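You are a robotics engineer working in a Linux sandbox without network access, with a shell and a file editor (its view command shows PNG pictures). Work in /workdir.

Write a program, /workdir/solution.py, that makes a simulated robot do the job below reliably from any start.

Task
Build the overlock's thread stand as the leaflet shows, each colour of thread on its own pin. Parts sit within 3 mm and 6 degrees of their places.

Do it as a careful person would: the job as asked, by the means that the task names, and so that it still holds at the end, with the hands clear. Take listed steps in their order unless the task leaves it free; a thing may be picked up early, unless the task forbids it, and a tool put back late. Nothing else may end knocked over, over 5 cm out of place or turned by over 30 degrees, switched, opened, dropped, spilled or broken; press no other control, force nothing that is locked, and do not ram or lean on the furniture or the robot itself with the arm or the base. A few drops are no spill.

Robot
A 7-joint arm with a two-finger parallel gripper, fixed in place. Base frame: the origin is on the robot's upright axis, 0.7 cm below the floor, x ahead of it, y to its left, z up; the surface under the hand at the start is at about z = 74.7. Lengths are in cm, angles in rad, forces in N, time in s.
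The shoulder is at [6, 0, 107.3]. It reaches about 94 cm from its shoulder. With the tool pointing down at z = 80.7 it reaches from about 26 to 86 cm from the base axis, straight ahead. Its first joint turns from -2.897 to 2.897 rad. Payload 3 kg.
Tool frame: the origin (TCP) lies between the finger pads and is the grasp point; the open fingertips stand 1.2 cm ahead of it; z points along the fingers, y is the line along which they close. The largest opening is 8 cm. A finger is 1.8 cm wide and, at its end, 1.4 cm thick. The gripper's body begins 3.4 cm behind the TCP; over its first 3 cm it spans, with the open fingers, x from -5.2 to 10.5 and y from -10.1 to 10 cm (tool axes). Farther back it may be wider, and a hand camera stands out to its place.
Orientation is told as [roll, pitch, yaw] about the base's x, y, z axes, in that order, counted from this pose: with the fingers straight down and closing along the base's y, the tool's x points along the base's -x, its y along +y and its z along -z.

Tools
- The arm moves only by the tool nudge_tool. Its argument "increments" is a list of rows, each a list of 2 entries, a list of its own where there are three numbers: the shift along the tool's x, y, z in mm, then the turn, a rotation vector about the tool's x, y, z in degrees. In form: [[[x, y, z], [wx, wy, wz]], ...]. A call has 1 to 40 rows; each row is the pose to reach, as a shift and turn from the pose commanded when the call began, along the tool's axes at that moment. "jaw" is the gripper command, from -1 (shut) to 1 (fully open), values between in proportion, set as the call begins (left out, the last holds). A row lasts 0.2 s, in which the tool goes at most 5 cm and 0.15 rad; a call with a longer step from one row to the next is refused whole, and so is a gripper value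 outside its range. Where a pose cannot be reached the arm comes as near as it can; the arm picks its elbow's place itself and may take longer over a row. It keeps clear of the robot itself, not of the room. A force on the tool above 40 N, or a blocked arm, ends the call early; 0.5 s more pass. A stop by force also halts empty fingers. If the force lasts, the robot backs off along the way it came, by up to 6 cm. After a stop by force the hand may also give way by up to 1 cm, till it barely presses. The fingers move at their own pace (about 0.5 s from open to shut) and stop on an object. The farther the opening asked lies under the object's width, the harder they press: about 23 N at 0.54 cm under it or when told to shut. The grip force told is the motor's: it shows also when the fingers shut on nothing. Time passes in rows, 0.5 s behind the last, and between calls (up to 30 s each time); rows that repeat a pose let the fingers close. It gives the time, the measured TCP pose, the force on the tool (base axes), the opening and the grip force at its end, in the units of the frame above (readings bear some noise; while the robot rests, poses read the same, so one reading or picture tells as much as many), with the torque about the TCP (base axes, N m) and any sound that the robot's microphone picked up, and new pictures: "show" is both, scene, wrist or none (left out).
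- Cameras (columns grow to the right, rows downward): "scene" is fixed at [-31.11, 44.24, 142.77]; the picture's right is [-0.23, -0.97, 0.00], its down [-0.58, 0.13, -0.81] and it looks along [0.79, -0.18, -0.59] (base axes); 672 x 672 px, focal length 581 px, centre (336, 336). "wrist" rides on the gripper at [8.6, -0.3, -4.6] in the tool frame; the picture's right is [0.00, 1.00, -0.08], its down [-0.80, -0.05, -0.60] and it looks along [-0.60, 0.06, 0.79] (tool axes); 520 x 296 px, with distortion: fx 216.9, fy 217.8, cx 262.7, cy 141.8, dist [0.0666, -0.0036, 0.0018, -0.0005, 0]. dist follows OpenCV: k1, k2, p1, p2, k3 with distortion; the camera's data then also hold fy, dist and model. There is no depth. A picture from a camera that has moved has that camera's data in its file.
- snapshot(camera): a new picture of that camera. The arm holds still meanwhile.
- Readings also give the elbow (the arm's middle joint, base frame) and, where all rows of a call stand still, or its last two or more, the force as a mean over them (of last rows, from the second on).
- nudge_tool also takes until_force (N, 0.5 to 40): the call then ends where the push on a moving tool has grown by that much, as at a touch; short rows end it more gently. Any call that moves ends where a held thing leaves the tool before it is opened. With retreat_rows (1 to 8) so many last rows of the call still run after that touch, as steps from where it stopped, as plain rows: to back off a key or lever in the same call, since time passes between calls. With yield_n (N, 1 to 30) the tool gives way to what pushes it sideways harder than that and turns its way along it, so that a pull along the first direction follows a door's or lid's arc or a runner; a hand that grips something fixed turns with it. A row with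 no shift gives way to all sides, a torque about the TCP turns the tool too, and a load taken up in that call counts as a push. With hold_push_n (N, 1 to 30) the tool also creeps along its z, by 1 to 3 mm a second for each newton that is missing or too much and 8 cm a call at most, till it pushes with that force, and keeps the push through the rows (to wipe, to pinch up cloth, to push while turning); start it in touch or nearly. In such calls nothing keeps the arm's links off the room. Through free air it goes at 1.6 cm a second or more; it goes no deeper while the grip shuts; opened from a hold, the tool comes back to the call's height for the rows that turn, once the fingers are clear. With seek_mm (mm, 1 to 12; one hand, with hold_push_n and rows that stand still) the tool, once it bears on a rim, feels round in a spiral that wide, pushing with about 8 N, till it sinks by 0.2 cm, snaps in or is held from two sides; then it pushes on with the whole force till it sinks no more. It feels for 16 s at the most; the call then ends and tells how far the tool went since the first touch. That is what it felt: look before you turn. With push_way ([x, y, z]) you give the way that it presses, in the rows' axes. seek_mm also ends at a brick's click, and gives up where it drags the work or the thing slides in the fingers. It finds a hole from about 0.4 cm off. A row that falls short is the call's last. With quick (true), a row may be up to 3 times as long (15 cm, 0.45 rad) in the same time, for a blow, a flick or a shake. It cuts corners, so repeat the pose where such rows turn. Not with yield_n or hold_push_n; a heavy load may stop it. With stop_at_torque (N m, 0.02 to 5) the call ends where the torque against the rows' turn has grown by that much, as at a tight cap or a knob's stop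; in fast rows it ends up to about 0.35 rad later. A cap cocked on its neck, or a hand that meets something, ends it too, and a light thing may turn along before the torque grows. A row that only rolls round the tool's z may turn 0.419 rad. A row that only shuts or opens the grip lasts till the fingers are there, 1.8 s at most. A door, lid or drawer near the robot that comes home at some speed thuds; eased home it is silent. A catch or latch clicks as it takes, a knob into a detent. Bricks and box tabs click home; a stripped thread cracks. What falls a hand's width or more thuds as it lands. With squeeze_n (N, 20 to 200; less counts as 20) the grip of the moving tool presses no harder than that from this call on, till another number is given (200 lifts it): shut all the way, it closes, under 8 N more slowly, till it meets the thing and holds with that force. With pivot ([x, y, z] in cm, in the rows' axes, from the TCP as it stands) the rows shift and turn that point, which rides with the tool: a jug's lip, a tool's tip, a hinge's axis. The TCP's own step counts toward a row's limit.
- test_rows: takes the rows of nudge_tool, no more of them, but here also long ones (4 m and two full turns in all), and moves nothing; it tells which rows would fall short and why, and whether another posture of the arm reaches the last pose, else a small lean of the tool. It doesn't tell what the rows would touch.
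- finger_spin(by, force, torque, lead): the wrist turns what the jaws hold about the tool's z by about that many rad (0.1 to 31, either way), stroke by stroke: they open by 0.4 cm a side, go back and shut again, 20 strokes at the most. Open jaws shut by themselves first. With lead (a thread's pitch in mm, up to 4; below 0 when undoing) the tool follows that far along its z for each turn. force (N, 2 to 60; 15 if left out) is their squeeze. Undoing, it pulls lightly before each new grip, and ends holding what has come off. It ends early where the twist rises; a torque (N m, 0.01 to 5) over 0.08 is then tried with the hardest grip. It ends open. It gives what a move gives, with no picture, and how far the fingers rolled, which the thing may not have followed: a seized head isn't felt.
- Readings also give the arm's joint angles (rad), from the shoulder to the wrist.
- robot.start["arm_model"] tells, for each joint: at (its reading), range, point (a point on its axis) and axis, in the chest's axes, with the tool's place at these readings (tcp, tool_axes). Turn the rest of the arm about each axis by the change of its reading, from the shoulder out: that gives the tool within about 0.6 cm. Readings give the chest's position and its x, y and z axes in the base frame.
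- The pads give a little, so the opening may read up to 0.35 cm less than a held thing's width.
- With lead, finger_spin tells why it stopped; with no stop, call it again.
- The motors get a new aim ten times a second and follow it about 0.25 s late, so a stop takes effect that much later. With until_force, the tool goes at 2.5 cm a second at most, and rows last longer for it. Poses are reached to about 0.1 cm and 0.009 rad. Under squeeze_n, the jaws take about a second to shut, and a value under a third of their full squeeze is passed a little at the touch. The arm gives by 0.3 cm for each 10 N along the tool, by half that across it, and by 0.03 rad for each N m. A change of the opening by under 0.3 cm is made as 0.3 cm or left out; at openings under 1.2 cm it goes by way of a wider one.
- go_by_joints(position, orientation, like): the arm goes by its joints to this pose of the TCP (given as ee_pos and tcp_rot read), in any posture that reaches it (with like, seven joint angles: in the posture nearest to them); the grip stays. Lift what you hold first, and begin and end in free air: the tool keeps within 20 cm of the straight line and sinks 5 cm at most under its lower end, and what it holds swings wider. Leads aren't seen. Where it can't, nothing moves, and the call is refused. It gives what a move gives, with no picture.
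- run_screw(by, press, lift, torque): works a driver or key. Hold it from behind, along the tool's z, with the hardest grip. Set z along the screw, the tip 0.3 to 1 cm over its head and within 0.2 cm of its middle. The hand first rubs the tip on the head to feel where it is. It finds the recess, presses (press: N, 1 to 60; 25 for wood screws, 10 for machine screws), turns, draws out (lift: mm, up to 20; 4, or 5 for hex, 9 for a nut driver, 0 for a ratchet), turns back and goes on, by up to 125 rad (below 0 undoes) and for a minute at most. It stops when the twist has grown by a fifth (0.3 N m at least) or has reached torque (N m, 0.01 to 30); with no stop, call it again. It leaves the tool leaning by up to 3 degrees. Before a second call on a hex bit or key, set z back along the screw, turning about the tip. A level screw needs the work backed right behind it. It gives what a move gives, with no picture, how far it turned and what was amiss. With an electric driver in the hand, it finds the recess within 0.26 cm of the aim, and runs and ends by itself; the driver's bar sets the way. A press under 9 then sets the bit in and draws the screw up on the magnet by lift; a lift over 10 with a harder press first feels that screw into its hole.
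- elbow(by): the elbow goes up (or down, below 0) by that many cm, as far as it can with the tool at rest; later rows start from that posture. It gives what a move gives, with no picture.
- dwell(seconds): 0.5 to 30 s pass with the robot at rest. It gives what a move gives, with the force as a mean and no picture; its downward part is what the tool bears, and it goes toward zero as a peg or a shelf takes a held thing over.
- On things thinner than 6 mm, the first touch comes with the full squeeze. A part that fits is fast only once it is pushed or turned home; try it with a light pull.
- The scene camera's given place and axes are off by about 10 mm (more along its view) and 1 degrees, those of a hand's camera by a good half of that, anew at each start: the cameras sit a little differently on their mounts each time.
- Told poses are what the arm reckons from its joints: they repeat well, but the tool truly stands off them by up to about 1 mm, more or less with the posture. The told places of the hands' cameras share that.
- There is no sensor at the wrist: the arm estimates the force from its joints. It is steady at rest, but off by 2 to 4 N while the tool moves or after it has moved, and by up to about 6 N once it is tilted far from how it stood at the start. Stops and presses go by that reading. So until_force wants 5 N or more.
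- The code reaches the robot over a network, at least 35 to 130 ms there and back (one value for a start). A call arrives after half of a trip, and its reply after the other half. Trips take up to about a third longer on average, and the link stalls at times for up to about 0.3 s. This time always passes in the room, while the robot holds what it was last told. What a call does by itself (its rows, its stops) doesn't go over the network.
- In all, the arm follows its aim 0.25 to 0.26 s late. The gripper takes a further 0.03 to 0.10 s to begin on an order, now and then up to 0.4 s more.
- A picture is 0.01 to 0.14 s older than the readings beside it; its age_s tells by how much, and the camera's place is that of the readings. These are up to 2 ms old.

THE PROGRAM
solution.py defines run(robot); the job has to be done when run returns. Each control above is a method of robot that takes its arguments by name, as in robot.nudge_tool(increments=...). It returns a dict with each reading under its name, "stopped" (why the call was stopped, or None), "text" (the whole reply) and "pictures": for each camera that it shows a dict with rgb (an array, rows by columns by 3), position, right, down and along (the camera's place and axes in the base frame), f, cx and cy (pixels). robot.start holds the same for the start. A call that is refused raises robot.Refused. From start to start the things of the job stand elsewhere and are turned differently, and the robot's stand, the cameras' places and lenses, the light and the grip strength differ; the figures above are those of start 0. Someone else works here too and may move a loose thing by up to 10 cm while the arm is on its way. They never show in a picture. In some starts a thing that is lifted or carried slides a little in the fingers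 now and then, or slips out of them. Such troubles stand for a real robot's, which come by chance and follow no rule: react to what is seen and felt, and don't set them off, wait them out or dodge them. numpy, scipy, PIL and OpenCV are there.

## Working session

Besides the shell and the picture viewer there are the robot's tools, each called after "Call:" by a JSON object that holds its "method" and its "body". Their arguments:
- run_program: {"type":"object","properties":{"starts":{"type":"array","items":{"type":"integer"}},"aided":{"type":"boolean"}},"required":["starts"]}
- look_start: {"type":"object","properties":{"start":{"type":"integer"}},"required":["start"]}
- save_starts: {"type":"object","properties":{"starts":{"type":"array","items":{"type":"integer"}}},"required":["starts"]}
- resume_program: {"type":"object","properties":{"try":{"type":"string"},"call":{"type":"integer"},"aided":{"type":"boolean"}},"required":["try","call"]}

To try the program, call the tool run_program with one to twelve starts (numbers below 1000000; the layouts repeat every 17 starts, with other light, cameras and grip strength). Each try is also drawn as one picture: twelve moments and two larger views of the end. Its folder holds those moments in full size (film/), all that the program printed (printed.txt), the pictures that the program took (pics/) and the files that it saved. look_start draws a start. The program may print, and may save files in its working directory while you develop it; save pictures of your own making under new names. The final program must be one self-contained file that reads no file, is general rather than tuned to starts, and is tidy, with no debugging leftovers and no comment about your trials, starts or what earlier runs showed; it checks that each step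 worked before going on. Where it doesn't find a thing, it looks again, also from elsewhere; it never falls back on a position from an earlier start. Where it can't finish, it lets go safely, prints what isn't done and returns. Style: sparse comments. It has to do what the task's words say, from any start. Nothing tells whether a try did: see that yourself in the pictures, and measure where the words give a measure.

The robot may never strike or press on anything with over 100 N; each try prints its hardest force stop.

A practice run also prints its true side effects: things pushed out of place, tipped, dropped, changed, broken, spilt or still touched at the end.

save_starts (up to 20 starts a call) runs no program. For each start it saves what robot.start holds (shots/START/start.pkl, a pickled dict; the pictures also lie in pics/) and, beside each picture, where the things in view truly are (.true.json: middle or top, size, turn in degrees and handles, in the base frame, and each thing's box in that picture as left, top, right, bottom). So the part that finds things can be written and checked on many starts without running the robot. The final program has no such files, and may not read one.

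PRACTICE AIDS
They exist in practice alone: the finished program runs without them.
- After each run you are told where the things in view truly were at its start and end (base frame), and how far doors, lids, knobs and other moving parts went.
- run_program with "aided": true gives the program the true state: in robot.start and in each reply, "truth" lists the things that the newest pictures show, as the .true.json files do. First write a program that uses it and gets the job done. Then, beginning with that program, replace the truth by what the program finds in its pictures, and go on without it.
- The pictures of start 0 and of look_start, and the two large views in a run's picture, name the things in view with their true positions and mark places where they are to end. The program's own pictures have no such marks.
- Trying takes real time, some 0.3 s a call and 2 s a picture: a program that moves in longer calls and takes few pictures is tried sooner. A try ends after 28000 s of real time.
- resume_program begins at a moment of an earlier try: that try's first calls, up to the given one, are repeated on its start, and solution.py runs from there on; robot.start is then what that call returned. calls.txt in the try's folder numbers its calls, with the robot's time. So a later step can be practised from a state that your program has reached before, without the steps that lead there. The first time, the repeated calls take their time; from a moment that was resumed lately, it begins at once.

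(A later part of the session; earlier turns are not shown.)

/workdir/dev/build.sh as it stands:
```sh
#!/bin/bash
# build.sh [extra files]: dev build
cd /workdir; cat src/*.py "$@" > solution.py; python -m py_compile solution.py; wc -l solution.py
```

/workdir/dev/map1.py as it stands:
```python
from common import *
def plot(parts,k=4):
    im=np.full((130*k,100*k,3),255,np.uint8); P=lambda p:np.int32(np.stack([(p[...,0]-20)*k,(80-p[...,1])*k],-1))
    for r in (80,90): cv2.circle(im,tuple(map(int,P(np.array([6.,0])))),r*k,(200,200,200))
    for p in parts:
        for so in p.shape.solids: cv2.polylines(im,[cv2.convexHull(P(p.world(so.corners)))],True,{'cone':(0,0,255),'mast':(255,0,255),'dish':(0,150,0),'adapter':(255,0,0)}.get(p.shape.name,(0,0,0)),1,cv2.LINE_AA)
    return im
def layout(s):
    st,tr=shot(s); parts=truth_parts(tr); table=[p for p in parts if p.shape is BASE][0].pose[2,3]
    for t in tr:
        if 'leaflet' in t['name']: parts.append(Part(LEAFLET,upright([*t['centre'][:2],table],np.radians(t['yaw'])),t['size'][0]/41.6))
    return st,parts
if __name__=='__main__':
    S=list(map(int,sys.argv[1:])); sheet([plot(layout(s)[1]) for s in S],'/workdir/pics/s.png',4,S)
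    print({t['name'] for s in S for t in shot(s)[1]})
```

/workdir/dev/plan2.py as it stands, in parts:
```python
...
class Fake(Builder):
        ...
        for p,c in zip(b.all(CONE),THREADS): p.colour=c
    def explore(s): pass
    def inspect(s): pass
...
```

```bash
cd /workdir; cat src/e_view.py src/f_find.py; cat dev/wrap.py
```

```text
class Part:
    """A thing in the room: its shape, size and where it is believed to be."""

    def __init__(self, shape, pose, scale=1.0, colour=None):
        self.shape, self.pose, self.scale, self.colour = shape, pose, scale, colour

    def __str__(self):
        return f"{self.colour} {self.shape.name}" if self.colour else self.shape.name

    def at(self, pose):
        return Part(self.shape, pose, self.scale, self.colour)

    def world(self, points):
        return carry(self.pose, np.asarray(points) * self.scale)

    def local(self, points):
        return carry(inverse(self.pose), points) / self.scale

    def middle(self):
        return self.world(UP * self.shape.height / 2)

    def stands(self):
        return self.pose[2, 2] > 0.9

    def resting(self, rest, spot=(0, 0, 0), yaw=0.0):
        """Its pose when it rests on one of its sides, with its middle over a spot."""
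        pose = shifted(rest, rest[:3, 3] * (self.scale - 1))
        return upright(spot, yaw) @ shifted(pose, -self.at(pose).middle() * [1, 1, 0])

    def contains(self, points):
        points = self.local(points)
        return np.any([(points @ solid.normals.T < solid.offsets).all(1) for solid in self.shape.solids], 0)

    def hides(self, points, eye, own=False):
        points, eye = self.local(points), self.local(eye)
        hidden, sight = np.zeros(len(points), bool), unit(points - eye)
        for solid in self.shape.solids[own:]:
            toward = solid.middle - eye
            if toward @ toward - (sight @ toward).max() ** 2 < solid.radius ** 2:
                hidden |= solid.hides(points, eye, -0.05 * own)
        return hidden


# ---------------------------------------------------------------- seeing

OPPONENT = np.array([[0.3, 0.5, 0.2], [1.6, -1.6, 0.0], [-0.5, -0.5, 1.0]], np.float32)
TONE = np.array([[0.3, 0.5, 0.2], [1, -1, 0], [0, -1, 1]], np.float32)


def sample(image, pixels):
    flat = np.float32(pixels).reshape(-1, 2)
    grid = np.resize(flat, (len(flat) // 512 + 1, 512, 2))
    values = cv2.remap(image, grid, None, cv2.INTER_LINEAR, borderMode=cv2.BORDER_REPLICATE)
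    return values.reshape(-1, *image.shape[2:])[:len(flat)].reshape(*pixels.shape[:-1], *image.shape[2:])


class View:
    """A picture; `mount` is the correction of its camera's told place, shared by all its views."""

    def __init__(self, picture, mount, tool, opening):
        self.rgb = np.float32(picture["rgb"])
        self.contrast = cv2.GaussianBlur(self.rgb ** 2, (0, 0), 0.6) @ OPPONENT.T
        self.tones = np.log(cv2.GaussianBlur(self.rgb, (0, 0), 0.9) + 6) @ TONE.T
        axes = np.column_stack([picture["right"], picture["down"], picture["along"]])
        self.told = rigid(picture["position"], Rotation.from_matrix(axes).as_rotvec())
        self.focal = np.array([picture["f"], picture.get("fy", picture["f"])])
        self.centre = np.array([picture["cx"], picture["cy"]]) - 0.5
        self.dist = picture.get("dist", np.zeros(5))
        self.mount, self.tool, self.fingers, self.load = mount, tool, fingers(opening), None

    @property
    def pose(self):
        return self.told @ self.mount

    @property
    def eye(self):
        return self.pose[:3, 3]

    def project(self, points):
        local = carry(inverse(self.pose), points)
        depth = np.maximum(local[..., 2], 1e-3)
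        x, y = local[..., 0] / depth, local[..., 1] / depth
        k1, k2, p1, p2, k3 = self.dist
        r2 = np.minimum(x * x + y * y, 2.6)
        gain = 1 + r2 * (k1 + r2 * (k2 + r2 * k3)) + 2 * np.clip(p1 * y + p2 * x, -0.02, 0.02)
        return np.stack([x * gain + p2 * r2, y * gain + p1 * r2], -1) * self.focal + self.centre

    def shows(self, points, border=4):
        """Which points are in the picture, and not behind a finger or the hand's load."""
        pixels = self.project(points)
        seen = ((pixels > border) & (pixels < np.array(self.rgb.shape[1::-1]) - 1 - border)).all(-1)
        back = inverse(self.tool)
        for finger in self.fingers:
            seen[seen] = ~finger.hides(carry(back, points[seen]), carry(back, self.eye), 0.12)
        if self.load and seen.any():
            seen[seen] = ~self.load.hides(points[seen], self.eye)
        return seen


def fingers(opening):
    return [Solid(oblong(2.1, 2.9, -4.0, 0, side * (opening / 2 + 1.55)),
                  oblong(1.8, 1.4, 1.2, 0, side * (opening / 2 + 0.7))) for side in (-1, 1)]


class Sighting:
    """The edges of a part as measured in one view, within `reach` pixels of where they should be."""

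    STEP = 0.5

    def __init__(self, part, view, others=(), reach=2.0, slide=0):
        self.part, self.view = part, view
        edges = part.shape.outline(part.local(view.eye))
        points = part.world(edges["point"])
        seen = view.shows(points)
        for other in {part, *others}:
            if seen.any():
                seen[seen] = ~other.hides(points[seen], view.eye, other is part)
        self.share = seen.mean() if len(seen) else 0.0
        edges, points = edges[seen], points[seen]
        self.edges = edges
        pixels = view.project(points)
        along = unit(view.project(part.world(edges["point"] + 0.01 * edges["tangent"])) - pixels)
        inward = view.project(part.world(edges["point"] + 0.01 * edges["inward"])) - pixels
        self.normals = along[:, ::-1] * [1, -1]
        self.normals *= -np.sign((self.normals * inward).sum(1, keepdims=True))
        self.targets, self.weights = pixels, np.zeros(len(edges))
        if len(edges) < 6:
            return
        span = int((reach + 1.5 * slide) / self.STEP) + 2
        offsets = np.arange(-span, span + 1) * self.STEP
        strength = self.strength(pixels, along, offsets)
        offsets = offsets[1:-1]
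        expected = self.slid(strength, offsets, slide) if slide else np.zeros(len(edges))
        found, peak = self.peaks(strength, offsets, expected, reach)
        self.targets = pixels + self.normals * found[:, None]
        self.weights = peak ** 2 / (1 + peak ** 2)

    def strength(self, pixels, along, offsets):
        """How strong an edge of the right shading is at each offset; 1 is a faint one."""
        lines = pixels[:, None] + self.normals[:, None] * offsets[:, None]
        profile = np.mean([sample(self.view.contrast, lines + along[:, None] * t) for t in (-1, 0, 1)], 0)
        fall = (profile[:, :-2] - profile[:, 2:]) / (2 * self.STEP)
        shade = self.edges["shade"][:, None]
        strength = np.where(shade == 0, np.linalg.norm(fall, axis=2), np.maximum(shade * fall[..., 0], 0))
        level = np.sqrt(profile[..., 0].mean(1, keepdims=True)) + 1
        return strength / (level * (4.0 + 0.05 * level))

    def slid(self, strength, offsets, slide):
        """The offsets that go with the best shift of the whole outline."""
        steps = np.arange(-slide, slide + 0.1, self.STEP * (1 + slide // 8))
        shifts = np.stack(np.meshgrid(steps, steps), -1).reshape(-1, 2)
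        moved = shifts @ self.normals.T
        index = np.rint((moved - offsets[0]) / self.STEP).astype(int)
        score = (strength / (3 + strength))[np.arange(len(strength)), index].mean(1)
        return moved[np.argmax(score * (1 - 0.1 * (shifts ** 2).sum(1) / slide ** 2))]

    def peaks(self, strength, offsets, expected, reach):
        left, middle, right = strength[:, :-2], strength[:, 1:-1], strength[:, 2:]
        away = (offsets[1:-1] - expected[:, None]) / reach
        score = np.sqrt(middle) * np.exp(-away ** 2) * ((middle > left) & (middle >= right) & (abs(away) <= 1))
        best = np.arange(len(score)), score.argmax(1)
        bend = np.minimum(left[best] + right[best] - 2 * middle[best], -1e-6)
        fine = np.clip((left[best] - right[best]) / (2 * bend), -1, 1)
        return offsets[1:-1][best[1]] + fine * self.STEP, middle[best] * (score[best] > 0)

    def misses(self):
        pixels = self.view.project(self.part.world(self.edges["point"]))
        return ((self.targets - pixels) * self.normals).sum(1)

    def agreement(self):
        return self.weights * np.exp(-(self.misses() / 0.9) ** 2)

    def equations(self, tolerance):
        """The edge points, and the weighted misses with their change as a point moves."""
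        points = self.part.world(self.edges["point"])
        moved = self.view.project(points[:, None] + 0.01 * np.eye(3)) - self.view.project(points)[:, None]
        misses = self.misses()
        weights = np.sqrt(self.weights) / (1 + (misses / tolerance) ** 2) / 0.7
        return points, (moved * self.normals[:, None]).sum(2) * weights[:, None] / 0.01, misses * weights


def by_twist(points, slopes, frame):
    """Turns slopes by the points' shifts into slopes by a shift and turn in the frame's own axes."""
    axes = frame[:3, :3]
    return np.hstack([slopes @ axes, np.cross(points - frame[:3, 3], slopes) @ axes])


def by_growth(points, slopes, part):
    return ((points - part.pose[:3, 3]) * slopes).sum(1)


ON_TABLE = (2, 2, 0, 0, 0, 0.3, 0)


def fit(part, views, others=(), freedom=ON_TABLE, frame=None, slide=0):
    """Moves the part onto its edges in the views and tells how well they agree, from 0 to 1.

    `freedom` is how far it may be expected to shift and turn along the axes of `frame`, and to grow."""
    frame = upright(part.pose[:3, 3]) if frame is None else frame
    grip = inverse(frame) @ part.pose
    total, stiffness = np.zeros(7), 1 / np.maximum(freedom, 1e-5) ** 2
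    if part.shape.turns == ROUND and abs(grip[2, 2]) > 0.9:
        stiffness[5] = 1e10
    for reach in (3.0, 2.5, 2.0, 1.5):
        sightings = [Sighting(part, view, others, reach, slide) for view in views]
        for tolerance in (reach + slide, 0.7 * reach + slide / 3, 0.7 * reach):
            normal, pull = np.diag(stiffness), -stiffness * total
            for sighting in sightings:
                points, slopes, misses = sighting.equations(tolerance)
                rows = np.column_stack([by_twist(points, slopes, frame), by_growth(points, slopes, part)])
                normal, pull = normal + rows.T @ rows, pull + rows.T @ misses
            step = np.linalg.solve(normal, pull)
            total += step
            frame = frame @ rigid(step[:3], step[3:6])
            part.pose, part.scale = frame @ grip, part.scale * (1 + step[6])
        slide = slide // 3
    return agreement(sightings)


def agreement(sightings):
    values = np.hstack([[]] + [sighting.agreement() for sighting in sightings])
    return values.sum() / max(len(values), 12)


def calibrate(parts, views, slide=0, rounds=(3.0, 2.0, 1.5)):
    """Fits the hand camera's mount, the table's height, the parts' size and their places together."""
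    mount, first_view = views[0].mount, 8 + 3 * len(parts)
    spread = np.hstack([[0.6] * 3, [0.02] * 3, 2, 0.1]
                       + [[2, 2, 1e-5 if part.shape.turns == ROUND else 0.3] for part in parts]
                       + [[0.03] * 3 + [0.0008] * 3] * len(views))
    total = np.zeros(len(spread))
    for reach in rounds:
        sightings = [(i, k, Sighting(part, view, parts, reach, slide))
                     for i, part in enumerate(parts) for k, view in enumerate(views)]
        sightings = [entry for entry in sightings if entry[2].share > 0.4]
        for tolerance in np.array([2 + slide, 1 + slide / 2, 0.7, 0.7]) * reach:
            total[first_view:] = 0
            normal, pull = np.diag(1 / spread ** 2), -total / spread ** 2
            for i, k, sighting in sightings:
                points, slopes, misses = sighting.equations(tolerance)
                camera = -by_twist(points, slopes, views[k].pose)
                place = by_twist(points, slopes, upright(parts[i].pose[:3, 3]))
                growth = by_growth(points, slopes, parts[i])
                rows = np.column_stack([camera, place[:, 2], growth, place[:, [0, 1, 5]], camera])
                index = np.r_[:8, 8 + 3 * i + np.arange(3), first_view + 6 * k + np.arange(6)]
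                normal[np.ix_(index, index)] += rows.T @ rows
                pull[index] += rows.T @ misses
            step = np.linalg.solve(normal, pull)
            total += step
            mount[:] = mount @ rigid(step[:3], step[3:6])
            for part, (x, y, yaw) in zip(parts, step[8:first_view].reshape(-1, 3)):
                part.pose = shifted(part.pose @ upright((0, 0, 0), yaw), (x, y, step[6]))
                part.scale *= 1 + step[7]
        slide = 0
    return sightings, total  # DEV



# ---------------------------------------------------------------- finding

SURE = 0.33


def table_hue(views, centre):
    """The commonest hue round a point of the table."""
    points = centre + np.mgrid[-25:25, -25:25, 0:1].reshape(3, -1).T
    hues = np.vstack([sample(view.tones, view.project(points))[view.shows(points), 1:] for view in views])
    hue = np.median(hues, 0)
    for _ in range(10):
        weights = np.exp(-((hues - hue) ** 2).sum(1) / 0.04 ** 2) + 1e-9
        hue = weights @ hues / weights.sum()
    return hue


def relative_tones(view, hue):
    bare = np.linalg.norm(view.tones[..., 1:] - hue, axis=-1) < 0.03
    light = np.median(view.tones[..., 0][bare] if bare.mean() > 0.02 else view.tones[..., 0])
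    return view.tones - np.float32([light, *hue])


def nearness(tones, tone):
    hue_spread = 0.05 + 0.35 * np.hypot(*tone[1:]) + 0.1 * max(-tone[0] - 0.5, 0)
    return np.exp(-(((tones - tone) / [0.4 + 0.1 * abs(tone[0]), hue_spread, hue_spread]) ** 2).sum(-1))


def likeness(tones, tone):
    """From 0 to 1: how much the tones are this tone, and not the table's."""
    near = nearness(tones, tone)
    return np.nan_to_num(near / (near + nearness(tones, (0, 0, 0)) + 0.1))


class Survey:
    """Views of a square of the table, laid over each other as seen from above."""

    CELL = 0.4

    def __init__(self, views, hue, centre, reach):
        steps = np.arange(-reach, reach, self.CELL)
        self.grid = centre + np.stack(np.meshgrid(steps, steps, 0), -1)[:, :, 0]
        self.views, self.tones, self.layers = views, [relative_tones(view, hue) for view in views], {}
        bare = np.nan_to_num(nearness(self.stack(0), (0, 0, 0)))
        self.bare = np.float32(ndimage.gaussian_filter(bare, (0, 1, 1)).max(0))

    def stack(self, height):
        points, stack = self.grid + UP * height, []
        for view, tones in zip(self.views, self.tones):
            stack.append(np.where(view.shows(points)[..., None], sample(tones, view.project(points)), np.nan))
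        return np.array(stack)

    def layer(self, height):
        """The middle one of the views' tones at a height over the table."""
        height = round(height)
        if height not in self.layers:
            stack = np.sort(self.stack(height), 0)
            count = np.isfinite(stack).sum(0, keepdims=True)
            self.layers[height] = sum(np.take_along_axis(stack, i, 0)[0] for i in ((count - 1) // 2, count // 2)) / 2
        return self.layers[height]

    def stencils(self, outlines):
        """Weights for the mean inside some convex outlines, and for the mean round them."""
        half = int(max(np.abs(points[:, :2]).max() for points in outlines) / self.CELL) + 7
        inside = np.zeros((2 * half + 1,) * 2, np.uint8)
        for points in outlines:
            cv2.fillConvexPoly(inside, cv2.convexHull(np.int32(16 * (points[:, :2] / self.CELL + half))), 1, shift=4)
        away = cv2.distanceTransform(1 - inside, cv2.DIST_L2, 3) * self.CELL
        return [np.float32(mask) / mask.sum() for mask in (inside, (away > 0.5) & (away < 2.2))]

    def search(self, part, yaws, count, solids=None):
        """Copies of a part that rests at the origin, at the likeliest places and turns, with their scores."""
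        solids = solids or part.shape.solids
        height = part.world(solids[0].middle)[2]
        like = np.float32(likeness(self.layer(height), part.shape.tones[part.colour]))
        best, best_yaw = np.zeros((2, *like.shape))
        for yaw in yaws:
            turned = part.at(upright((0, 0, 0), yaw) @ part.pose)
            inside, around = self.stencils([turned.world(solid.corners) for solid in solids])
            score = cv2.filter2D(like, -1, inside - around, borderType=cv2.BORDER_CONSTANT)
            score *= np.clip(cv2.filter2D(self.bare, -1, around, borderType=cv2.BORDER_CONSTANT) / 0.4, 0, 1)
            best_yaw[score > best] = yaw
            best = np.maximum(best, score)
        peaks = np.argwhere((best == ndimage.maximum_filter(best, 9)) & (best > 0.12))
        peaks = sorted(map(tuple, peaks), key=lambda peak: -best[peak])[:count]
        return [(best[peak], part.at(upright(self.grid[peak], best_yaw[peak]) @ part.pose)) for peak in peaks]


def best_views(part, views, count=5):
    """The nearest views that show most of a part."""
    points = part.world(part.shape.cloud[::7])
    worth = [view.shows(points).mean() ** 2 / np.linalg.norm(view.eye - part.middle()) for view in views]
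    return [views[i] for i in np.argsort(worth)[::-1][:count] if worth[i] > 0.2 * max(worth)]


def read_leaflet(leaflet, views):
    """The threads from the first pin to the last, or None if the two drawings don't plainly agree."""
    inks = np.array([tone[1:] for tone in THREADS.values()]) - THREADS["white"][1:]
    orders = np.array(list(itertools.permutations(range(4))))
    shifts = np.mgrid[-0.8:0.81:0.2, -0.8:0.81:0.2, 0:1].reshape(3, -1).T
    votes = np.zeros((len(PAGE_CONES), len(orders)))
    for view, (k, cones) in itertools.product(views, enumerate(PAGE_CONES)):
        spots = leaflet.world(carry(PAGE, cones + shifts[:, None]))
        paper = leaflet.world(carry(PAGE, cones.mean(0) + 6 * shifts))
        if not view.shows(spots).all() or carry(inverse(PAGE), leaflet.local(view.eye))[2] < 5:
            continue
        tones = sample(view.tones, view.project(spots)) - np.median(sample(view.tones, view.project(paper)), 0)
        depth = np.clip(np.linalg.norm(tones[..., 1:], axis=-1, keepdims=True) / 0.3, 0, 1)
        match = depth * np.clip(unit(tones[..., 1:]) @ unit(inks).T, 0, 1) ** 4
        match[..., list(THREADS).index("white")] = 1 - depth[..., 0]
        scores = match[:, np.arange(4), orders].min(2).max(0)
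        votes[k, scores.argmax()] += scores.max() * (scores.max() > 0.5)
    winners = set(votes.argmax(1))
    if len(winners) == 1 and (votes.max(1) > 0.7 * votes.sum(1)).all():
        return [list(THREADS)[i] for i in orders[winners.pop()]]
    return None


def overlap(part, others):
    """Whether a part would share its room with another."""
    core = part.world([solid.middle + 0.5 * (corner - solid.middle)
                       for solid in part.shape.solids for corner in solid.corners[::3]])
    return any(other.contains(core).any() or part.contains(other.middle()[None]).any() for other in others)


def colour_match(part, views, hue, others=()):
    """From 0 to 1: how much of the part's body has its colour in the views."""
    solid = max(part.shape.solids, key=lambda solid: np.ptp(solid.corners, axis=0).prod())
    points = part.world(solid.middle + 0.7 * (solid.surface() - solid.middle))
    values = [[]]
    for view in views:
        seen = points[view.shows(points)]
        for other in others:
            seen = seen[~other.hides(seen, view.eye)] if len(seen) and other is not part else seen
        if len(seen):
            values.append(likeness(sample(relative_tones(view, hue), view.project(seen)), part.shape.tones[part.colour]))
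    values = np.hstack(values)
    return values.sum() / max(len(values), 10)


class Bench:
    """What is known of the table and the things on it."""

    REACH = 72

    def __init__(self, views, centre):
        self.hue, self.centre, self.parts = table_hue(views, centre), centre.copy(), []
        survey = Survey(views, self.hue, centre, self.REACH)
        bases = [match for scale in (0.9, 0.95, 1.0, 1.05, 1.1) for match in
                 survey.search(Part(BASE, np.eye(4), scale), np.arange(0, np.pi, 0.07), 1, BASE.solids[:1])]
        if not bases:
            raise Trouble("the base is not to be seen")
        base = max(bases, key=lambda match: match[0])[1]
        marks = [base] + [part for shape in (DISH, ADAPTER) for score, part in
                          survey.search(Part(shape, np.eye(4), base.scale), [0], 4) if score > 0.5]
        for slide in (8, 4):
            self.calibrate(marks, views, slide)

    @property
    def table(self):
        return self.centre[2]

    def calibrate(self, marks, views, slide):
        calibrate(marks, views, slide)
        self.centre[2], self.scale = marks[0].pose[2, 3], marks[0].scale

    def survey(self, views, around=None, reach=REACH):
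        return Survey(views, self.hue, self.centre if around is None else np.append(around[:2], self.table), reach)

    def all(self, shape):
        return [part for part in self.parts if part.shape is shape]

    def credit(self, part, views, **options):
        """Fits a part and tells how well the views bear it out; over SURE it is there."""
        edges = fit(part, views, self.parts, **options)
        return edges * (1 if part.shape is MAST else min(colour_match(part, views, self.hue, self.parts) / 0.55, 1))

    def find(self, survey, shape, colour=None, count=1, rests=1):
        """Adds the likeliest parts of a kind that are not known yet, and gives them."""
        matches, found, sought = [], [], Part(shape, None, self.scale, colour)
        for rest in shape.rests[:rests]:
            turns = shape.turns if abs(rest[2, 2]) > 0.9 else 1
            yaws = [0] if turns == ROUND else np.arange(0, 2 * np.pi / turns, 2 / np.ptp(shape.cloud, axis=0).max())
            for score, part in survey.search(sought.at(sought.resting(rest)), yaws, count + 4):
                about = upright(part.middle())
                for yaw in (0, np.pi) if turns == 1 else (0,):
                    guess = part.at(about @ upright((0, 0, 0), yaw) @ inverse(about) @ part.pose)
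                    matches.append((self.credit(guess, best_views(guess, survey.views), slide=6), score, guess))
        for credit, score, part in sorted(matches, key=lambda match: -match[0] * match[1]):
            if len(found) < count and credit > SURE and score > 0.25 and not overlap(part, self.parts):
                trace("found", part, part.pose[:3, 3], round(credit, 2), round(score, 2), "lying" * bool(part.pose[2, 2] < .9))  # DEV
                self.parts.append(part)
                found.append(part)
        return found

    def find_mast(self, views):
        for block in self.all(BLOCK):
            mast = Part(MAST, shifted(block.pose, UP * BLOCK_FLOOR * self.scale), self.scale)
            if self.credit(mast, best_views(mast, views), freedom=(0.1, 0.1, 0, 0, 0, 0.05, 0)) > SURE:
                self.parts.append(mast)
                return [mast]
        return []

    def find_again(self, part, survey, riders):
        """The pose of a lost part, if the survey shows it; its riders have gone with it."""
        trial, found = copy.copy(self), []
        trial.parts = [other for other in self.parts if other not in riders]
        if part.shape is MAST:
            block = self.all(BLOCK)[0]
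            trial.parts.remove(block)
            block.pose = (trial.find(survey, BLOCK) or [block])[0].pose
            found = trial.find_mast(survey.views)
        found = found or trial.find(survey, part.shape, part.colour, 1, len(part.shape.rests))
        return found[0].pose if found else None

    def find_leaflets(self, survey, facing):
        """Adds the leaflets, by the edge that they turn to the robot."""
        matches = []
        yaws = facing + np.arange(-0.9, 0.9, 0.04)
        for _, front in survey.search(Part(LEAFLET, np.eye(4)), yaws, 8, [box(41.6, 4, 0, 0.4, 0, 2)]):
            for scale, yaw in itertools.product((0.95, 1.05), (0, np.pi)):
                leaflet = Part(LEAFLET, front.pose @ upright((0, 9.5 * scale, 0), yaw), scale)
                views = best_views(leaflet, survey.views, 6)
                matches.append((fit(leaflet, views, self.parts, (3, 3, 0, 0, 0, 0.1, 0.02), slide=14), leaflet))
        for credit, leaflet in sorted(matches, key=lambda match: -match[0]):
            if credit > 0.45 and abs(leaflet.scale - 1) < 0.15 and not overlap(leaflet, self.parts):
                trace("leaflet", leaflet.pose[:3, 3], round(np.degrees(yaw_of(leaflet.pose))), round(leaflet.scale, 3), round(credit, 2))  # DEV
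                self.parts.append(leaflet)

    def take_stock(self, views, facing):
        """Finds everything afresh, and tells what is missing."""
        self.parts, missing = [], []
        survey = self.survey(views)
        for shape, count in ((BASE, 1), (GUIDE, 1), (BLOCK, 1), (MAST, 1), (DISH, 4), (ADAPTER, 4), (CONE, 1)):
            for colour in shape.tones:
                found = self.find_mast(views) if shape is MAST else self.find(survey, shape, colour, count)
                if len(found) < count:
                    found += self.find(survey, shape, colour, count - len(found), len(shape.rests))
                missing += [Part(shape, None, self.scale, colour)] * (count - len(found))
        self.find_leaflets(survey, facing)
        inside = ndimage.distance_transform_edt(ndimage.binary_fill_holes(survey.bare > 0.5)) * survey.CELL
        self.spots = survey.grid[::5, ::5][inside[::5, ::5] > 7]
        return missing


import pickle as _pickle, time as _time, traceback as _tb
np.set_printoptions(precision=2,suppress=True,linewidth=200)
_run=run; _LOG=[]; _OUT=[None]; _TRUTH=[[]]
_NAMES={'base':'thread stand base','dish':'cone dish','adapter':'cone adapter','cone':'overlock cone','mast':'square mast','guide arm':'thread guide arm',"mast's block":'mast block'}
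def trace(*a,check=None):
    s=' '.join(map(str,a))
    if check is not None:
        c=[t for t in _TRUTH[0] if t['name']==_NAMES[check.shape.name]]
        if c:
            m=check.world((check.shape.cloud.max(0)+check.shape.cloud.min(0))/2); t=min(c,key=lambda t:np.linalg.norm(t['centre']-m))
            s+=f" | err {m-t['centre']} tilt {np.degrees(np.arccos(min(1,check.pose[2,2]))):.1f}/{t['tilt']}"
            if check.shape.turns<24: s+=f" yaw {wrap(np.degrees(yaw_of(check.pose))-t['yaw'],360/check.shape.turns):.1f}"
    _print(len(_LOG),s,file=_OUT[0],flush=True)
_print=print
def print(*a): _print(*a); trace('>>',*a)
class _Proxy:
    def __init__(s,r): s._r=r; s.start=r.start; s.Refused=r.Refused
    def __getattr__(s,n):
        def f(**k):
            try: o=getattr(s._r,n)(**k)
            except s.Refused as e: _LOG.append((n,k,str(e))); trace('REFUSED',n,e); raise
            _LOG.append((n,k,o))
            if o.get('pictures') and 'truth' in o: _TRUTH[0]=o['truth']
            if o.get('stopped') and 'as was asked' not in o['stopped']: trace('STOP',o['stopped'][:150])
            for l in o['text'].split('\n'):
                if 'sound' in l or 'hear' in l: trace('SOUND',l[:150])
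            return o
        return f
def run(robot):
    _OUT[0]=open('log.txt','w'); t=_time.time(); c=_time.process_time()
    try: _run(_Proxy(robot))
    except Exception: trace(_tb.format_exc()); raise
    finally:
        trace('real',round(_time.time()-t),'cpu',round(_time.process_time()-c))
        if type(robot).__name__!='Replayed': _pickle.dump((robot.start,_LOG),open('log.pkl','wb'))
        _pickle.dump(_STATES,open('states.pkl','wb'))


_STATES={}
_SHAPES={s.name:s for s in (BASE,DISH,ADAPTER,CONE,MAST,GUIDE,BLOCK,LEAFLET)}
def _snap(b):
    if b.bench is None: return None
    P=b.bench.parts+b.lost
    return dict(mount=b.arm.mount.copy(),aim=b.arm.aim.copy(),camera=b.arm.camera,sight=b.arm.sight,parts=[(p.shape.name,p.pose.copy(),p.scale,p.colour,p in b.mounted,p in b.lost) for p in P],
        held=P.index(b.held) if b.held else None,hold=b.hold,first_hold=b.first_hold,width=b.width,hue=b.bench.hue,centre=b.bench.centre,spots=b.bench.spots,threads=getattr(b,'threads',None))
_look=Builder.look
def _looked(b):
    try: return _look(b)
    finally: _STATES[len(_LOG)]=_snap(b)
Builder.look=_looked
```

```bash
cd /workdir/dev; sed -i 's/    def explore(s): pass/    def explore(s): pass\n    def inspect(s): pass/' plan2.py; export OMP_NUM_THREADS=1; (python plan2.py 0 1 2 3 4 5 6 7 > /tmp/p1.txt 2>&1 & python plan2.py 8 9 10 11 12 13 14 15 16 > /tmp/p2.txt 2>&1; wait); cat /tmp/p1.txt /tmp/p2.txt
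```

```text
0 d2 d3 d2 d3 a3/12g1 a2g1 a2g1 a3g1 c1 c1 c2 c3/-12 m0 g6/-12g0 9
1 d3 d3 d3 d3 a3 a2 a3 a4 c1 c1 c2 PARKc5/-33 c1 m1/-20 g6/-20g0 14
2 d2 d3 d2 d3/12 a2g1 a3g1 a5/12g1 PARKm0 a4/-20g1 c1/12 c1 c1 c3/-20 m0 g4/-12g0 14
3 d3 d2 d3 d4 a2g1 a2 a4/12g1 a6/22g1 c1 c1 c2 c1 m0 g4/-20g0 9
4 d3 d2 d2 d4/12 a2 a3 a2 a3/-12g1 c1 c1 c1 c2 m1/-20 g4/-20g0 7
5 d3 d3 d4 d4 a2 a2 a2 a3g1 c1 c1 c2/12 PARKm0 c2/-20 m0 g6/-20g0 14
6 d2 d3 d3 d3 a3 a2 a3 a3g1 c1 c1 c1 c3/-12 m0 g8/-20g0 9
7 d3 d2 d3 d3 a2 a2 a3 a3g1 c1 c1 c1 c4/12 m0 g5/-20g0 7
8 d2 d2 d3 d5/33 a2 a2 a3 a2 c1 c1 c1 c1 m3/45 g3/-12g0 6
9 d3 d3 d3 d3 a3g1 a4/12 a5/12g1 a5/12g1 c1 c1 c1 c6/33 m1/12 g4/-20g0 11
10 d2 d3 d3 d4 a2 a2 a4g1 a5/-20g1 c4/33 c1 c1 c2 m1/22 g5/-20g0 9
11 d3 d3 d2 d4/-12 a3g1 a3 a2 a4/-12 c1 c1 c2 c3/-12 m0 g3/-12g0 9
12 d3 d2 d3 d3/-12 a2g1 a3g1 a3g1 a3/-12g1 c2 c2 c2/12 c3/-12 m0 g3g1 8
13 d3 d3 d3 d3 a3 a3 a2 a3 c1 c1 c1 c4/22 m0 g4/-12g0 9
14 d3 d2 d3 d2 a2 a2 a3g1 a3g1 c1 c1 c2 c6/45 m0 g3/-12g0 10
15 d2 d3 d3 d2 a2g1 a3g1 a2g1 a6/-12g1 c11/68 c1 c2 c3 m0 g5/-20g0 8
16 d3 d3 d4 d4/-12 a3g1 a2 a3 a4 c1 c1 c2 c4/33 m0 g4/-12g0 10
```

```bash
cd /workdir; dev/build.sh dev/wrap.py; df -h . | tail -1; du -sh runs; free -m; cat dev/replay.py
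```

```text
1676 solution.py
/dev/vda        252G  2.4G   79G   3% /
899M	runs
               total        used        free      shared  buff/cache   available
Mem:            3984         339        3555          13         313        3645
Swap:              0           0           0
# replay.py RUN [stop_call]: runs solution.py on the logged replies
import sys,pickle,os,numpy as np
class End(BaseException): pass
class Replayed:
    replay=1
    class Refused(Exception): pass
    def __init__(s,run,stop=10**9): s.start,s.log=pickle.load(open(f'/workdir/runs/{run}/log.pkl','rb')); s.i=0; s.stop=stop
    def __getattr__(s,n):
        def f(**k):
            if s.i>=min(len(s.log),s.stop): raise End('end of log')
            m,kk,o=s.log[s.i]; s.i+=1
            if m!=n or set(kk)!=set(k): raise End(f'diverged at {s.i}: {n} {list(k)} vs {m} {list(kk)}')
            if isinstance(o,str): raise s.Refused(o)
            return o
        return f
if __name__=='__main__':
    os.makedirs('/tmp/rp',exist_ok=True); os.chdir('/tmp/rp'); g={}
    exec(compile(open('/workdir/solution.py').read(),'/workdir/solution.py','exec'),g)
    try: g['run'](Replayed(sys.argv[1],*map(int,sys.argv[2:])))
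    except End as e: print(e)
```

Call:
{"method": "run_program", "body": {"starts": [20,22,25,29,31,32], "aided": true}}

```text
start 20: the program ran to its end; ended at 826 s after 515 calls; force stops 0; side effects: none; picture: runs/013_start20/film.png
truly, at the start (base frame, cm): thread stand base middle [54.4, 35.8, 77.4], turned -53.0 degrees; cone dish middle [20.4, 30.8, 73.7], turned 143.0 degrees; cone adapter middle [45.4, 8.9, 75.2], turned -119.0 degrees; overlock cone middle [68.5, 0.0, 77.9], turned 104.0 degrees; cone dish middle [34.6, 20.8, 73.7], turned 115.0 degrees; cone adapter middle [27.0, 43.3, 75.2], turned -40.0 degrees; overlock cone middle [55.3, -3.0, 77.9], turned 56.0 degrees; cone dish middle [37.4, 51.2, 73.7], turned 76.0 degrees; cone adapter middle [34.2, 35.5, 75.2], turned 178.0 degrees; overlock cone middle [74.5, -12.6, 77.9], turned -120.0 degrees; cone dish middle [11.6, 42.3, 73.7], turned -42.0 degrees; cone adapter middle [60.9, 2.3, 75.2], turned -29.0 degrees; overlock cone middle [41.8, 15.2, 77.9], turned 105.0 degrees; square mast middle [74.1, 17.6, 84.4], turned 43.0 degrees; thread guide arm middle [49.8, 20.4, 74.2], turned -44.0 degrees; mast block middle [74.1, 17.6, 74.6], turned -48.0 degrees
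truly, at the end (base frame, cm): thread stand base middle [54.4, 35.8, 77.4], turned -53.0 degrees; cone dish middle [46.0, 43.9, 75.1], turned 151.0 degrees; overlock cone middle [46.0, 43.8, 79.7], turned 113.0 degrees; cone dish middle [59.9, 25.5, 75.1], turned 122.0 degrees; overlock cone middle [50.6, 37.8, 79.7], turned -12.0 degrees; cone dish middle [55.2, 31.7, 75.1], turned 84.0 degrees; overlock cone middle [55.3, 31.7, 79.7], turned 74.0 degrees; cone dish middle [50.6, 37.8, 75.1], turned 118.0 degrees; overlock cone middle [59.9, 25.7, 79.7], turned -158.0 degrees; square mast middle [57.4, 38.2, 85.0], turned 37.0 degrees; thread guide arm middle [49.8, 20.4, 74.2], turned -44.0 degrees; mast block middle [74.1, 17.6, 74.6], turned -48.0 degrees
The leaflet shows: yellow, blue, red, white
Trying again, as the grip on the red cone failed.
The red cone is not where it should be.
Trying again, as a move was refused (it found no way there; nothing moved).
The guide arm is not where it should be.
The guide arm is not where it should be.
The guide arm is not where it should be.
The guide arm is not where it should be.
The guide arm is not where it should be.
The guide arm is not where it should be.
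The guide arm is not where it should be.
The guide arm is not where it should be.
The guide arm is not where it should be.
The guide arm is not where it should be.
Stopped, as a step took too many tries. Not done: guide arm.

start 22: the program ran to its end; ended at 844 s after 493 calls; force stops 0; side effects: none; picture: runs/013_start22/film.png
truly, at the start (base frame, cm): thread stand base middle [70.2, 29.4, 78.0], turned -65.0 degrees; cone dish middle [51.1, 40.7, 74.2], turned 66.0 degrees; cone adapter middle [41.1, 52.8, 75.7], turned 165.0 degrees; overlock cone middle [86.3, -16.3, 78.6], turned -124.0 degrees; cone dish middle [34.9, 40.3, 74.2], turned -36.0 degrees; cone adapter middle [32.1, 51.3, 75.7], turned 90.0 degrees; overlock cone middle [43.3, 18.4, 78.6], turned -30.0 degrees; cone dish middle [40.2, 25.7, 74.2], turned 6.0 degrees; cone adapter middle [70.8, -0.1, 75.7], turned -26.0 degrees; overlock cone middle [90.4, 7.8, 78.6], turned 59.0 degrees; cone dish middle [54.9, 55.6, 74.2], turned -50.0 degrees; cone adapter middle [50.3, 32.4, 75.7], turned 17.0 degrees; overlock cone middle [58.5, 0.0, 78.6], turned 113.0 degrees; square mast middle [80.1, 5.3, 85.6], turned 142.0 degrees; thread guide arm middle [61.6, 17.0, 74.7], turned -38.0 degrees; mast block middle [80.1, 5.3, 75.1], turned -38.0 degrees
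truly, at the end (base frame, cm): thread stand base middle [70.3, 29.4, 78.0], turned -65.0 degrees; cone dish middle [70.2, 24.8, 75.6], turned 62.0 degrees; cone adapter middle [70.3, 24.8, 77.6], turned -110.0 degrees; overlock cone middle [63.4, 39.5, 80.5], turned 127.0 degrees; cone dish middle [63.3, 39.6, 75.6], turned -42.0 degrees; overlock cone middle [66.8, 32.2, 80.5], turned -125.0 degrees; cone dish middle [73.7, 17.5, 75.6], turned 2.0 degrees; overlock cone middle [90.4, 7.8, 78.6], turned 59.0 degrees; cone dish middle [66.7, 32.3, 75.6], turned -55.0 degrees; overlock cone middle [73.8, 17.5, 80.5], turned 19.0 degrees; square mast middle [68.9, -11.4, 84.7], turned -11.0 degrees; thread guide arm middle [61.6, 17.0, 74.7], turned -38.0 degrees; mast block middle [80.1, 5.3, 75.1], turned -37.0 degrees
The leaflet shows: yellow, blue, red, white
Trying again, as the adapter won't go onto its place.
The yellow cone has slipped out.
The yellow cone is not where it should be.
Trying again, as the arm was held up.
Trying again, as the arm was held up.
Trying again, as the arm was held up.
Trying again, as the arm was held up.
Trying again, as the arm was held up.
Trying again, as the arm was held up.
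Trying again, as the arm was held up.
Trying again, as the arm was held up.
Trying again, as the arm was held up.
Stopped, as a step took too many tries. Not done: cones, mast, guide arm.

start 25: the program ran to its end; ended at 1052 s after 625 calls; force stops 0; side effects: none; picture: runs/013_start25/film.png
truly, at the start (base frame, cm): thread stand base middle [55.8, 59.4, 78.4], turned -35.0 degrees; cone dish middle [5.3, 56.6, 74.6], turned 24.0 degrees; cone adapter middle [25.0, 73.9, 76.1], turned -92.0 degrees; overlock cone middle [78.7, 21.0, 79.0], turned 74.0 degrees; cone dish middle [33.3, 39.1, 74.6], turned -115.0 degrees; cone adapter middle [20.5, 44.2, 76.1], turned 77.0 degrees; overlock cone middle [72.3, 37.5, 79.0], turned 61.0 degrees; cone dish middle [34.3, 82.0, 74.6], turned 57.0 degrees; cone adapter middle [47.8, 29.2, 76.1], turned 17.0 degrees; overlock cone middle [65.5, 29.2, 79.0], turned 84.0 degrees; cone dish middle [16.6, 73.4, 74.6], turned 177.0 degrees; cone adapter middle [32.3, 67.0, 76.1], turned 18.0 degrees; overlock cone middle [61.2, 19.9, 79.0], turned -160.0 degrees; square mast middle [82.5, 49.7, 85.9], turned 108.0 degrees; thread guide arm middle [47.2, 46.0, 75.1], turned -42.0 degrees
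truly, at the end (base frame, cm): thread stand base middle [55.8, 59.4, 78.4], turned -35.0 degrees; cone dish middle [51.4, 60.2, 76.0], turned 19.0 degrees; overlock cone middle [44.8, 64.9, 80.9], turned -49.0 degrees; cone dish middle [44.8, 64.8, 76.0], turned -120.0 degrees; overlock cone middle [51.4, 60.2, 80.9], turned 140.0 degrees; cone dish middle [64.7, 50.7, 76.0], turned 6.0 degrees; overlock cone middle [58.0, 55.5, 80.9], turned -146.0 degrees; cone dish middle [58.0, 55.5, 76.0], turned 172.0 degrees; overlock cone middle [64.9, 50.8, 80.9], turned 105.0 degrees; square mast middle [54.9, 58.8, 78.0], turned 145.0 degrees; thread guide arm middle [47.2, 46.0, 75.1], turned -42.0 degrees; leaflet middle [86.4, 67.5, 86.7], turned 144.0 degrees; leaflet middle [48.4, 91.7, 86.7], turned -34.0 degrees
The leaflet shows: yellow, red, blue, white
Trying again, as the arm was held up.
The blue cone has slipped out.
The blue cone is not where it should be.
Trying again, as the grip on the red cone failed.
The red cone is not where it should be.
Trying again, as the arm was held up.
The red cone has slipped out.
The red cone is not where it should be.
Trying again, as the mast won't go onto its place.
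Trying again, as a move was refused (it found no way there; nothing moved).
Trying again, as a move was refused (it found no way there; nothing moved).
Trying again, as a move was refused (it found no way there; nothing moved).
Trying again, as a move was refused (it found no way there; nothing moved).
Trying again, as a move was refused (it found no way there; nothing moved).
Trying again, as a move was refused (it found no way there; nothing moved).
Trying again, as a move was refused (it found no way there; nothing moved).
Trying again, as a move was refused (it found no way there; nothing moved).
Trying again, as a move was refused (it found no way there; nothing moved).
Stopped, as a step took too many tries. Not done: mast, guide arm.

start 29: the program ran to its end; ended at 24 s after 20 calls; force stops 0; side effects: none; picture: runs/013_start29/film.png
truly, at the start (base frame, cm): thread stand base middle [13.9, 76.4, 77.3], turned 148.0 degrees; cone dish middle [3.7, 58.4, 73.9], turned -43.0 degrees; cone adapter middle [22.7, 39.0, 75.3], turned -16.0 degrees; overlock cone middle [39.5, 62.9, 77.9], turned 86.0 degrees; cone dish middle [-5.9, 80.3, 73.9], turned 50.0 degrees; cone adapter middle [6.9, 68.0, 75.3], turned 49.0 degrees; overlock cone middle [61.4, 52.1, 77.9], turned 22.0 degrees; cone dish middle [-7.4, 58.1, 73.9], turned 91.0 degrees; cone adapter middle [14.0, 43.7, 75.3], turned 159.0 degrees; overlock cone middle [38.3, 55.0, 77.9], turned 28.0 degrees; cone dish middle [-2.7, 71.5, 73.9], turned -153.0 degrees; cone adapter middle [21.7, 47.8, 75.3], turned 14.0 degrees; overlock cone middle [63.8, 33.9, 77.9], turned -115.0 degrees; square mast middle [49.5, 49.8, 84.0], turned 55.0 degrees; thread guide arm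 middle [23.2, 57.8, 74.4], turned -40.0 degrees; mast block middle [49.5, 49.8, 74.8], turned -26.0 degrees
truly, at the end (base frame, cm): thread stand base middle [13.9, 76.4, 77.3], turned 148.0 degrees; cone dish middle [3.7, 58.4, 73.9], turned -43.0 degrees; cone adapter middle [22.7, 39.0, 75.3], turned -16.0 degrees; overlock cone middle [39.5, 62.9, 77.9], turned 86.0 degrees; cone dish middle [-5.9, 80.3, 73.9], turned 50.0 degrees; cone adapter middle [6.9, 68.0, 75.3], turned 49.0 degrees; overlock cone middle [61.4, 52.1, 77.9], turned 22.0 degrees; cone dish middle [-7.4, 58.1, 73.9], turned 91.0 degrees; cone adapter middle [14.0, 43.7, 75.3], turned 159.0 degrees; overlock cone middle [38.3, 55.0, 77.9], turned 28.0 degrees; cone dish middle [-2.7, 71.5, 73.9], turned -153.0 degrees; cone adapter middle [21.7, 47.8, 75.3], turned 14.0 degrees; overlock cone middle [63.8, 33.9, 77.9], turned -115.0 degrees; square mast middle [49.5, 49.8, 84.0], turned 55.0 degrees; thread guide arm middle [23.2, 57.8, 74.4], turned -40.0 degrees
Stopped, as a move was refused (it found no way there; nothing moved). Not done: dishes, adapters, cones, mast, guide arm.

start 31: the program ran to its end; ended at 714 s after 417 calls; force stops 0; side effects: none; picture: runs/013_start31/film.png
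truly, at the start (base frame, cm): thread stand base middle [37.1, 58.9, 78.7], turned 160.0 degrees; cone dish middle [14.3, 59.0, 75.0], turned 137.0 degrees; cone adapter middle [27.1, 30.9, 76.5], turned 111.0 degrees; overlock cone middle [74.8, 49.2, 79.2], turned -77.0 degrees; cone dish middle [6.9, 53.5, 75.0], turned 47.0 degrees; cone adapter middle [44.6, 28.0, 76.5], turned -153.0 degrees; overlock cone middle [57.6, 14.6, 79.2], turned 153.0 degrees; cone dish middle [15.1, 68.5, 75.0], turned 179.0 degrees; cone adapter middle [58.6, 37.1, 76.5], turned 84.0 degrees; overlock cone middle [75.5, 37.3, 79.2], turned 173.0 degrees; cone dish middle [16.7, 46.6, 75.0], turned -51.0 degrees; cone adapter middle [53.3, 47.2, 76.5], turned 100.0 degrees; overlock cone middle [57.6, 22.6, 79.2], turned 57.0 degrees; square mast middle [64.2, 52.3, 85.7], turned 117.0 degrees; thread guide arm middle [40.0, 43.2, 75.5], turned -24.0 degrees; leaflet middle [36.4, 81.5, 88.3], turned -30.0 degrees
truly, at the end (base frame, cm): thread stand base middle [37.1, 58.9, 78.7], turned 160.0 degrees; cone dish middle [34.1, 62.0, 76.4], turned 132.0 degrees; overlock cone middle [48.6, 56.6, 81.0], turned -68.0 degrees; cone dish middle [41.3, 59.4, 76.4], turned 42.0 degrees; overlock cone middle [41.3, 59.4, 81.0], turned -138.0 degrees; cone dish middle [27.0, 64.7, 76.4], turned 173.0 degrees; overlock cone middle [34.3, 62.1, 81.0], turned 107.0 degrees; cone dish middle [48.5, 56.7, 76.4], turned -57.0 degrees; overlock cone middle [27.0, 64.7, 81.0], turned 50.0 degrees; square mast middle [35.8, 55.6, 86.3], turned 70.0 degrees; thread guide arm middle [36.8, 58.4, 95.4], turned 160.0 degrees; leaflet middle [36.4, 81.5, 88.3], turned -30.0 degrees
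The leaflet shows: yellow, red, blue, white
Trying again, as the arm was held up.
The white cone has slipped out.
The white cone is not where it should be.
The thread stand is built.

start 32: the program ran to its end; ended at 882 s after 509 calls; force stops 0; side effects: none; picture: runs/013_start32/film.png
truly, at the start (base frame, cm): thread stand base middle [52.6, 59.8, 77.5], turned -25.0 degrees; cone dish middle [23.9, 75.4, 74.1], turned 177.0 degrees; cone adapter middle [31.6, 48.3, 75.5], turned 45.0 degrees; overlock cone middle [49.7, 31.0, 78.0], turned -56.0 degrees; cone dish middle [28.2, 64.5, 74.1], turned -165.0 degrees; cone adapter middle [59.9, 37.8, 75.5], turned -147.0 degrees; overlock cone middle [81.2, 44.2, 78.0], turned -46.0 degrees; cone dish middle [21.7, 54.6, 74.1], turned -25.0 degrees; cone adapter middle [50.0, 18.4, 75.5], turned 146.0 degrees; overlock cone middle [59.4, 28.1, 78.0], turned 57.0 degrees; cone dish middle [24.5, 40.3, 74.1], turned 90.0 degrees; cone adapter middle [59.3, 13.7, 75.5], turned 37.0 degrees; overlock cone middle [36.1, 41.7, 78.0], turned 99.0 degrees; square mast middle [66.2, 32.4, 84.2], turned 120.0 degrees; thread guide arm middle [46.6, 48.6, 74.5], turned -29.0 degrees
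truly, at the end (base frame, cm): thread stand base middle [52.6, 59.8, 77.5], turned -25.0 degrees; cone dish middle [61.8, 53.7, 75.4], turned 74.0 degrees; overlock cone middle [42.0, 62.8, 79.7], turned -51.0 degrees; cone dish middle [55.2, 56.6, 75.4], turned -160.0 degrees; overlock cone middle [48.6, 59.7, 79.7], turned -56.0 degrees; cone dish middle [48.6, 59.7, 75.4], turned 100.0 degrees; overlock cone middle [55.2, 56.7, 79.7], turned -178.0 degrees; cone dish middle [42.0, 62.7, 75.4], turned 96.0 degrees; overlock cone middle [61.7, 53.7, 79.7], turned -90.0 degrees; square mast middle [54.0, 62.8, 84.8], turned 155.0 degrees; thread guide arm middle [52.8, 60.3, 93.4], turned -25.0 degrees
The leaflet shows: yellow, blue, red, white
The thread stand is built.
```

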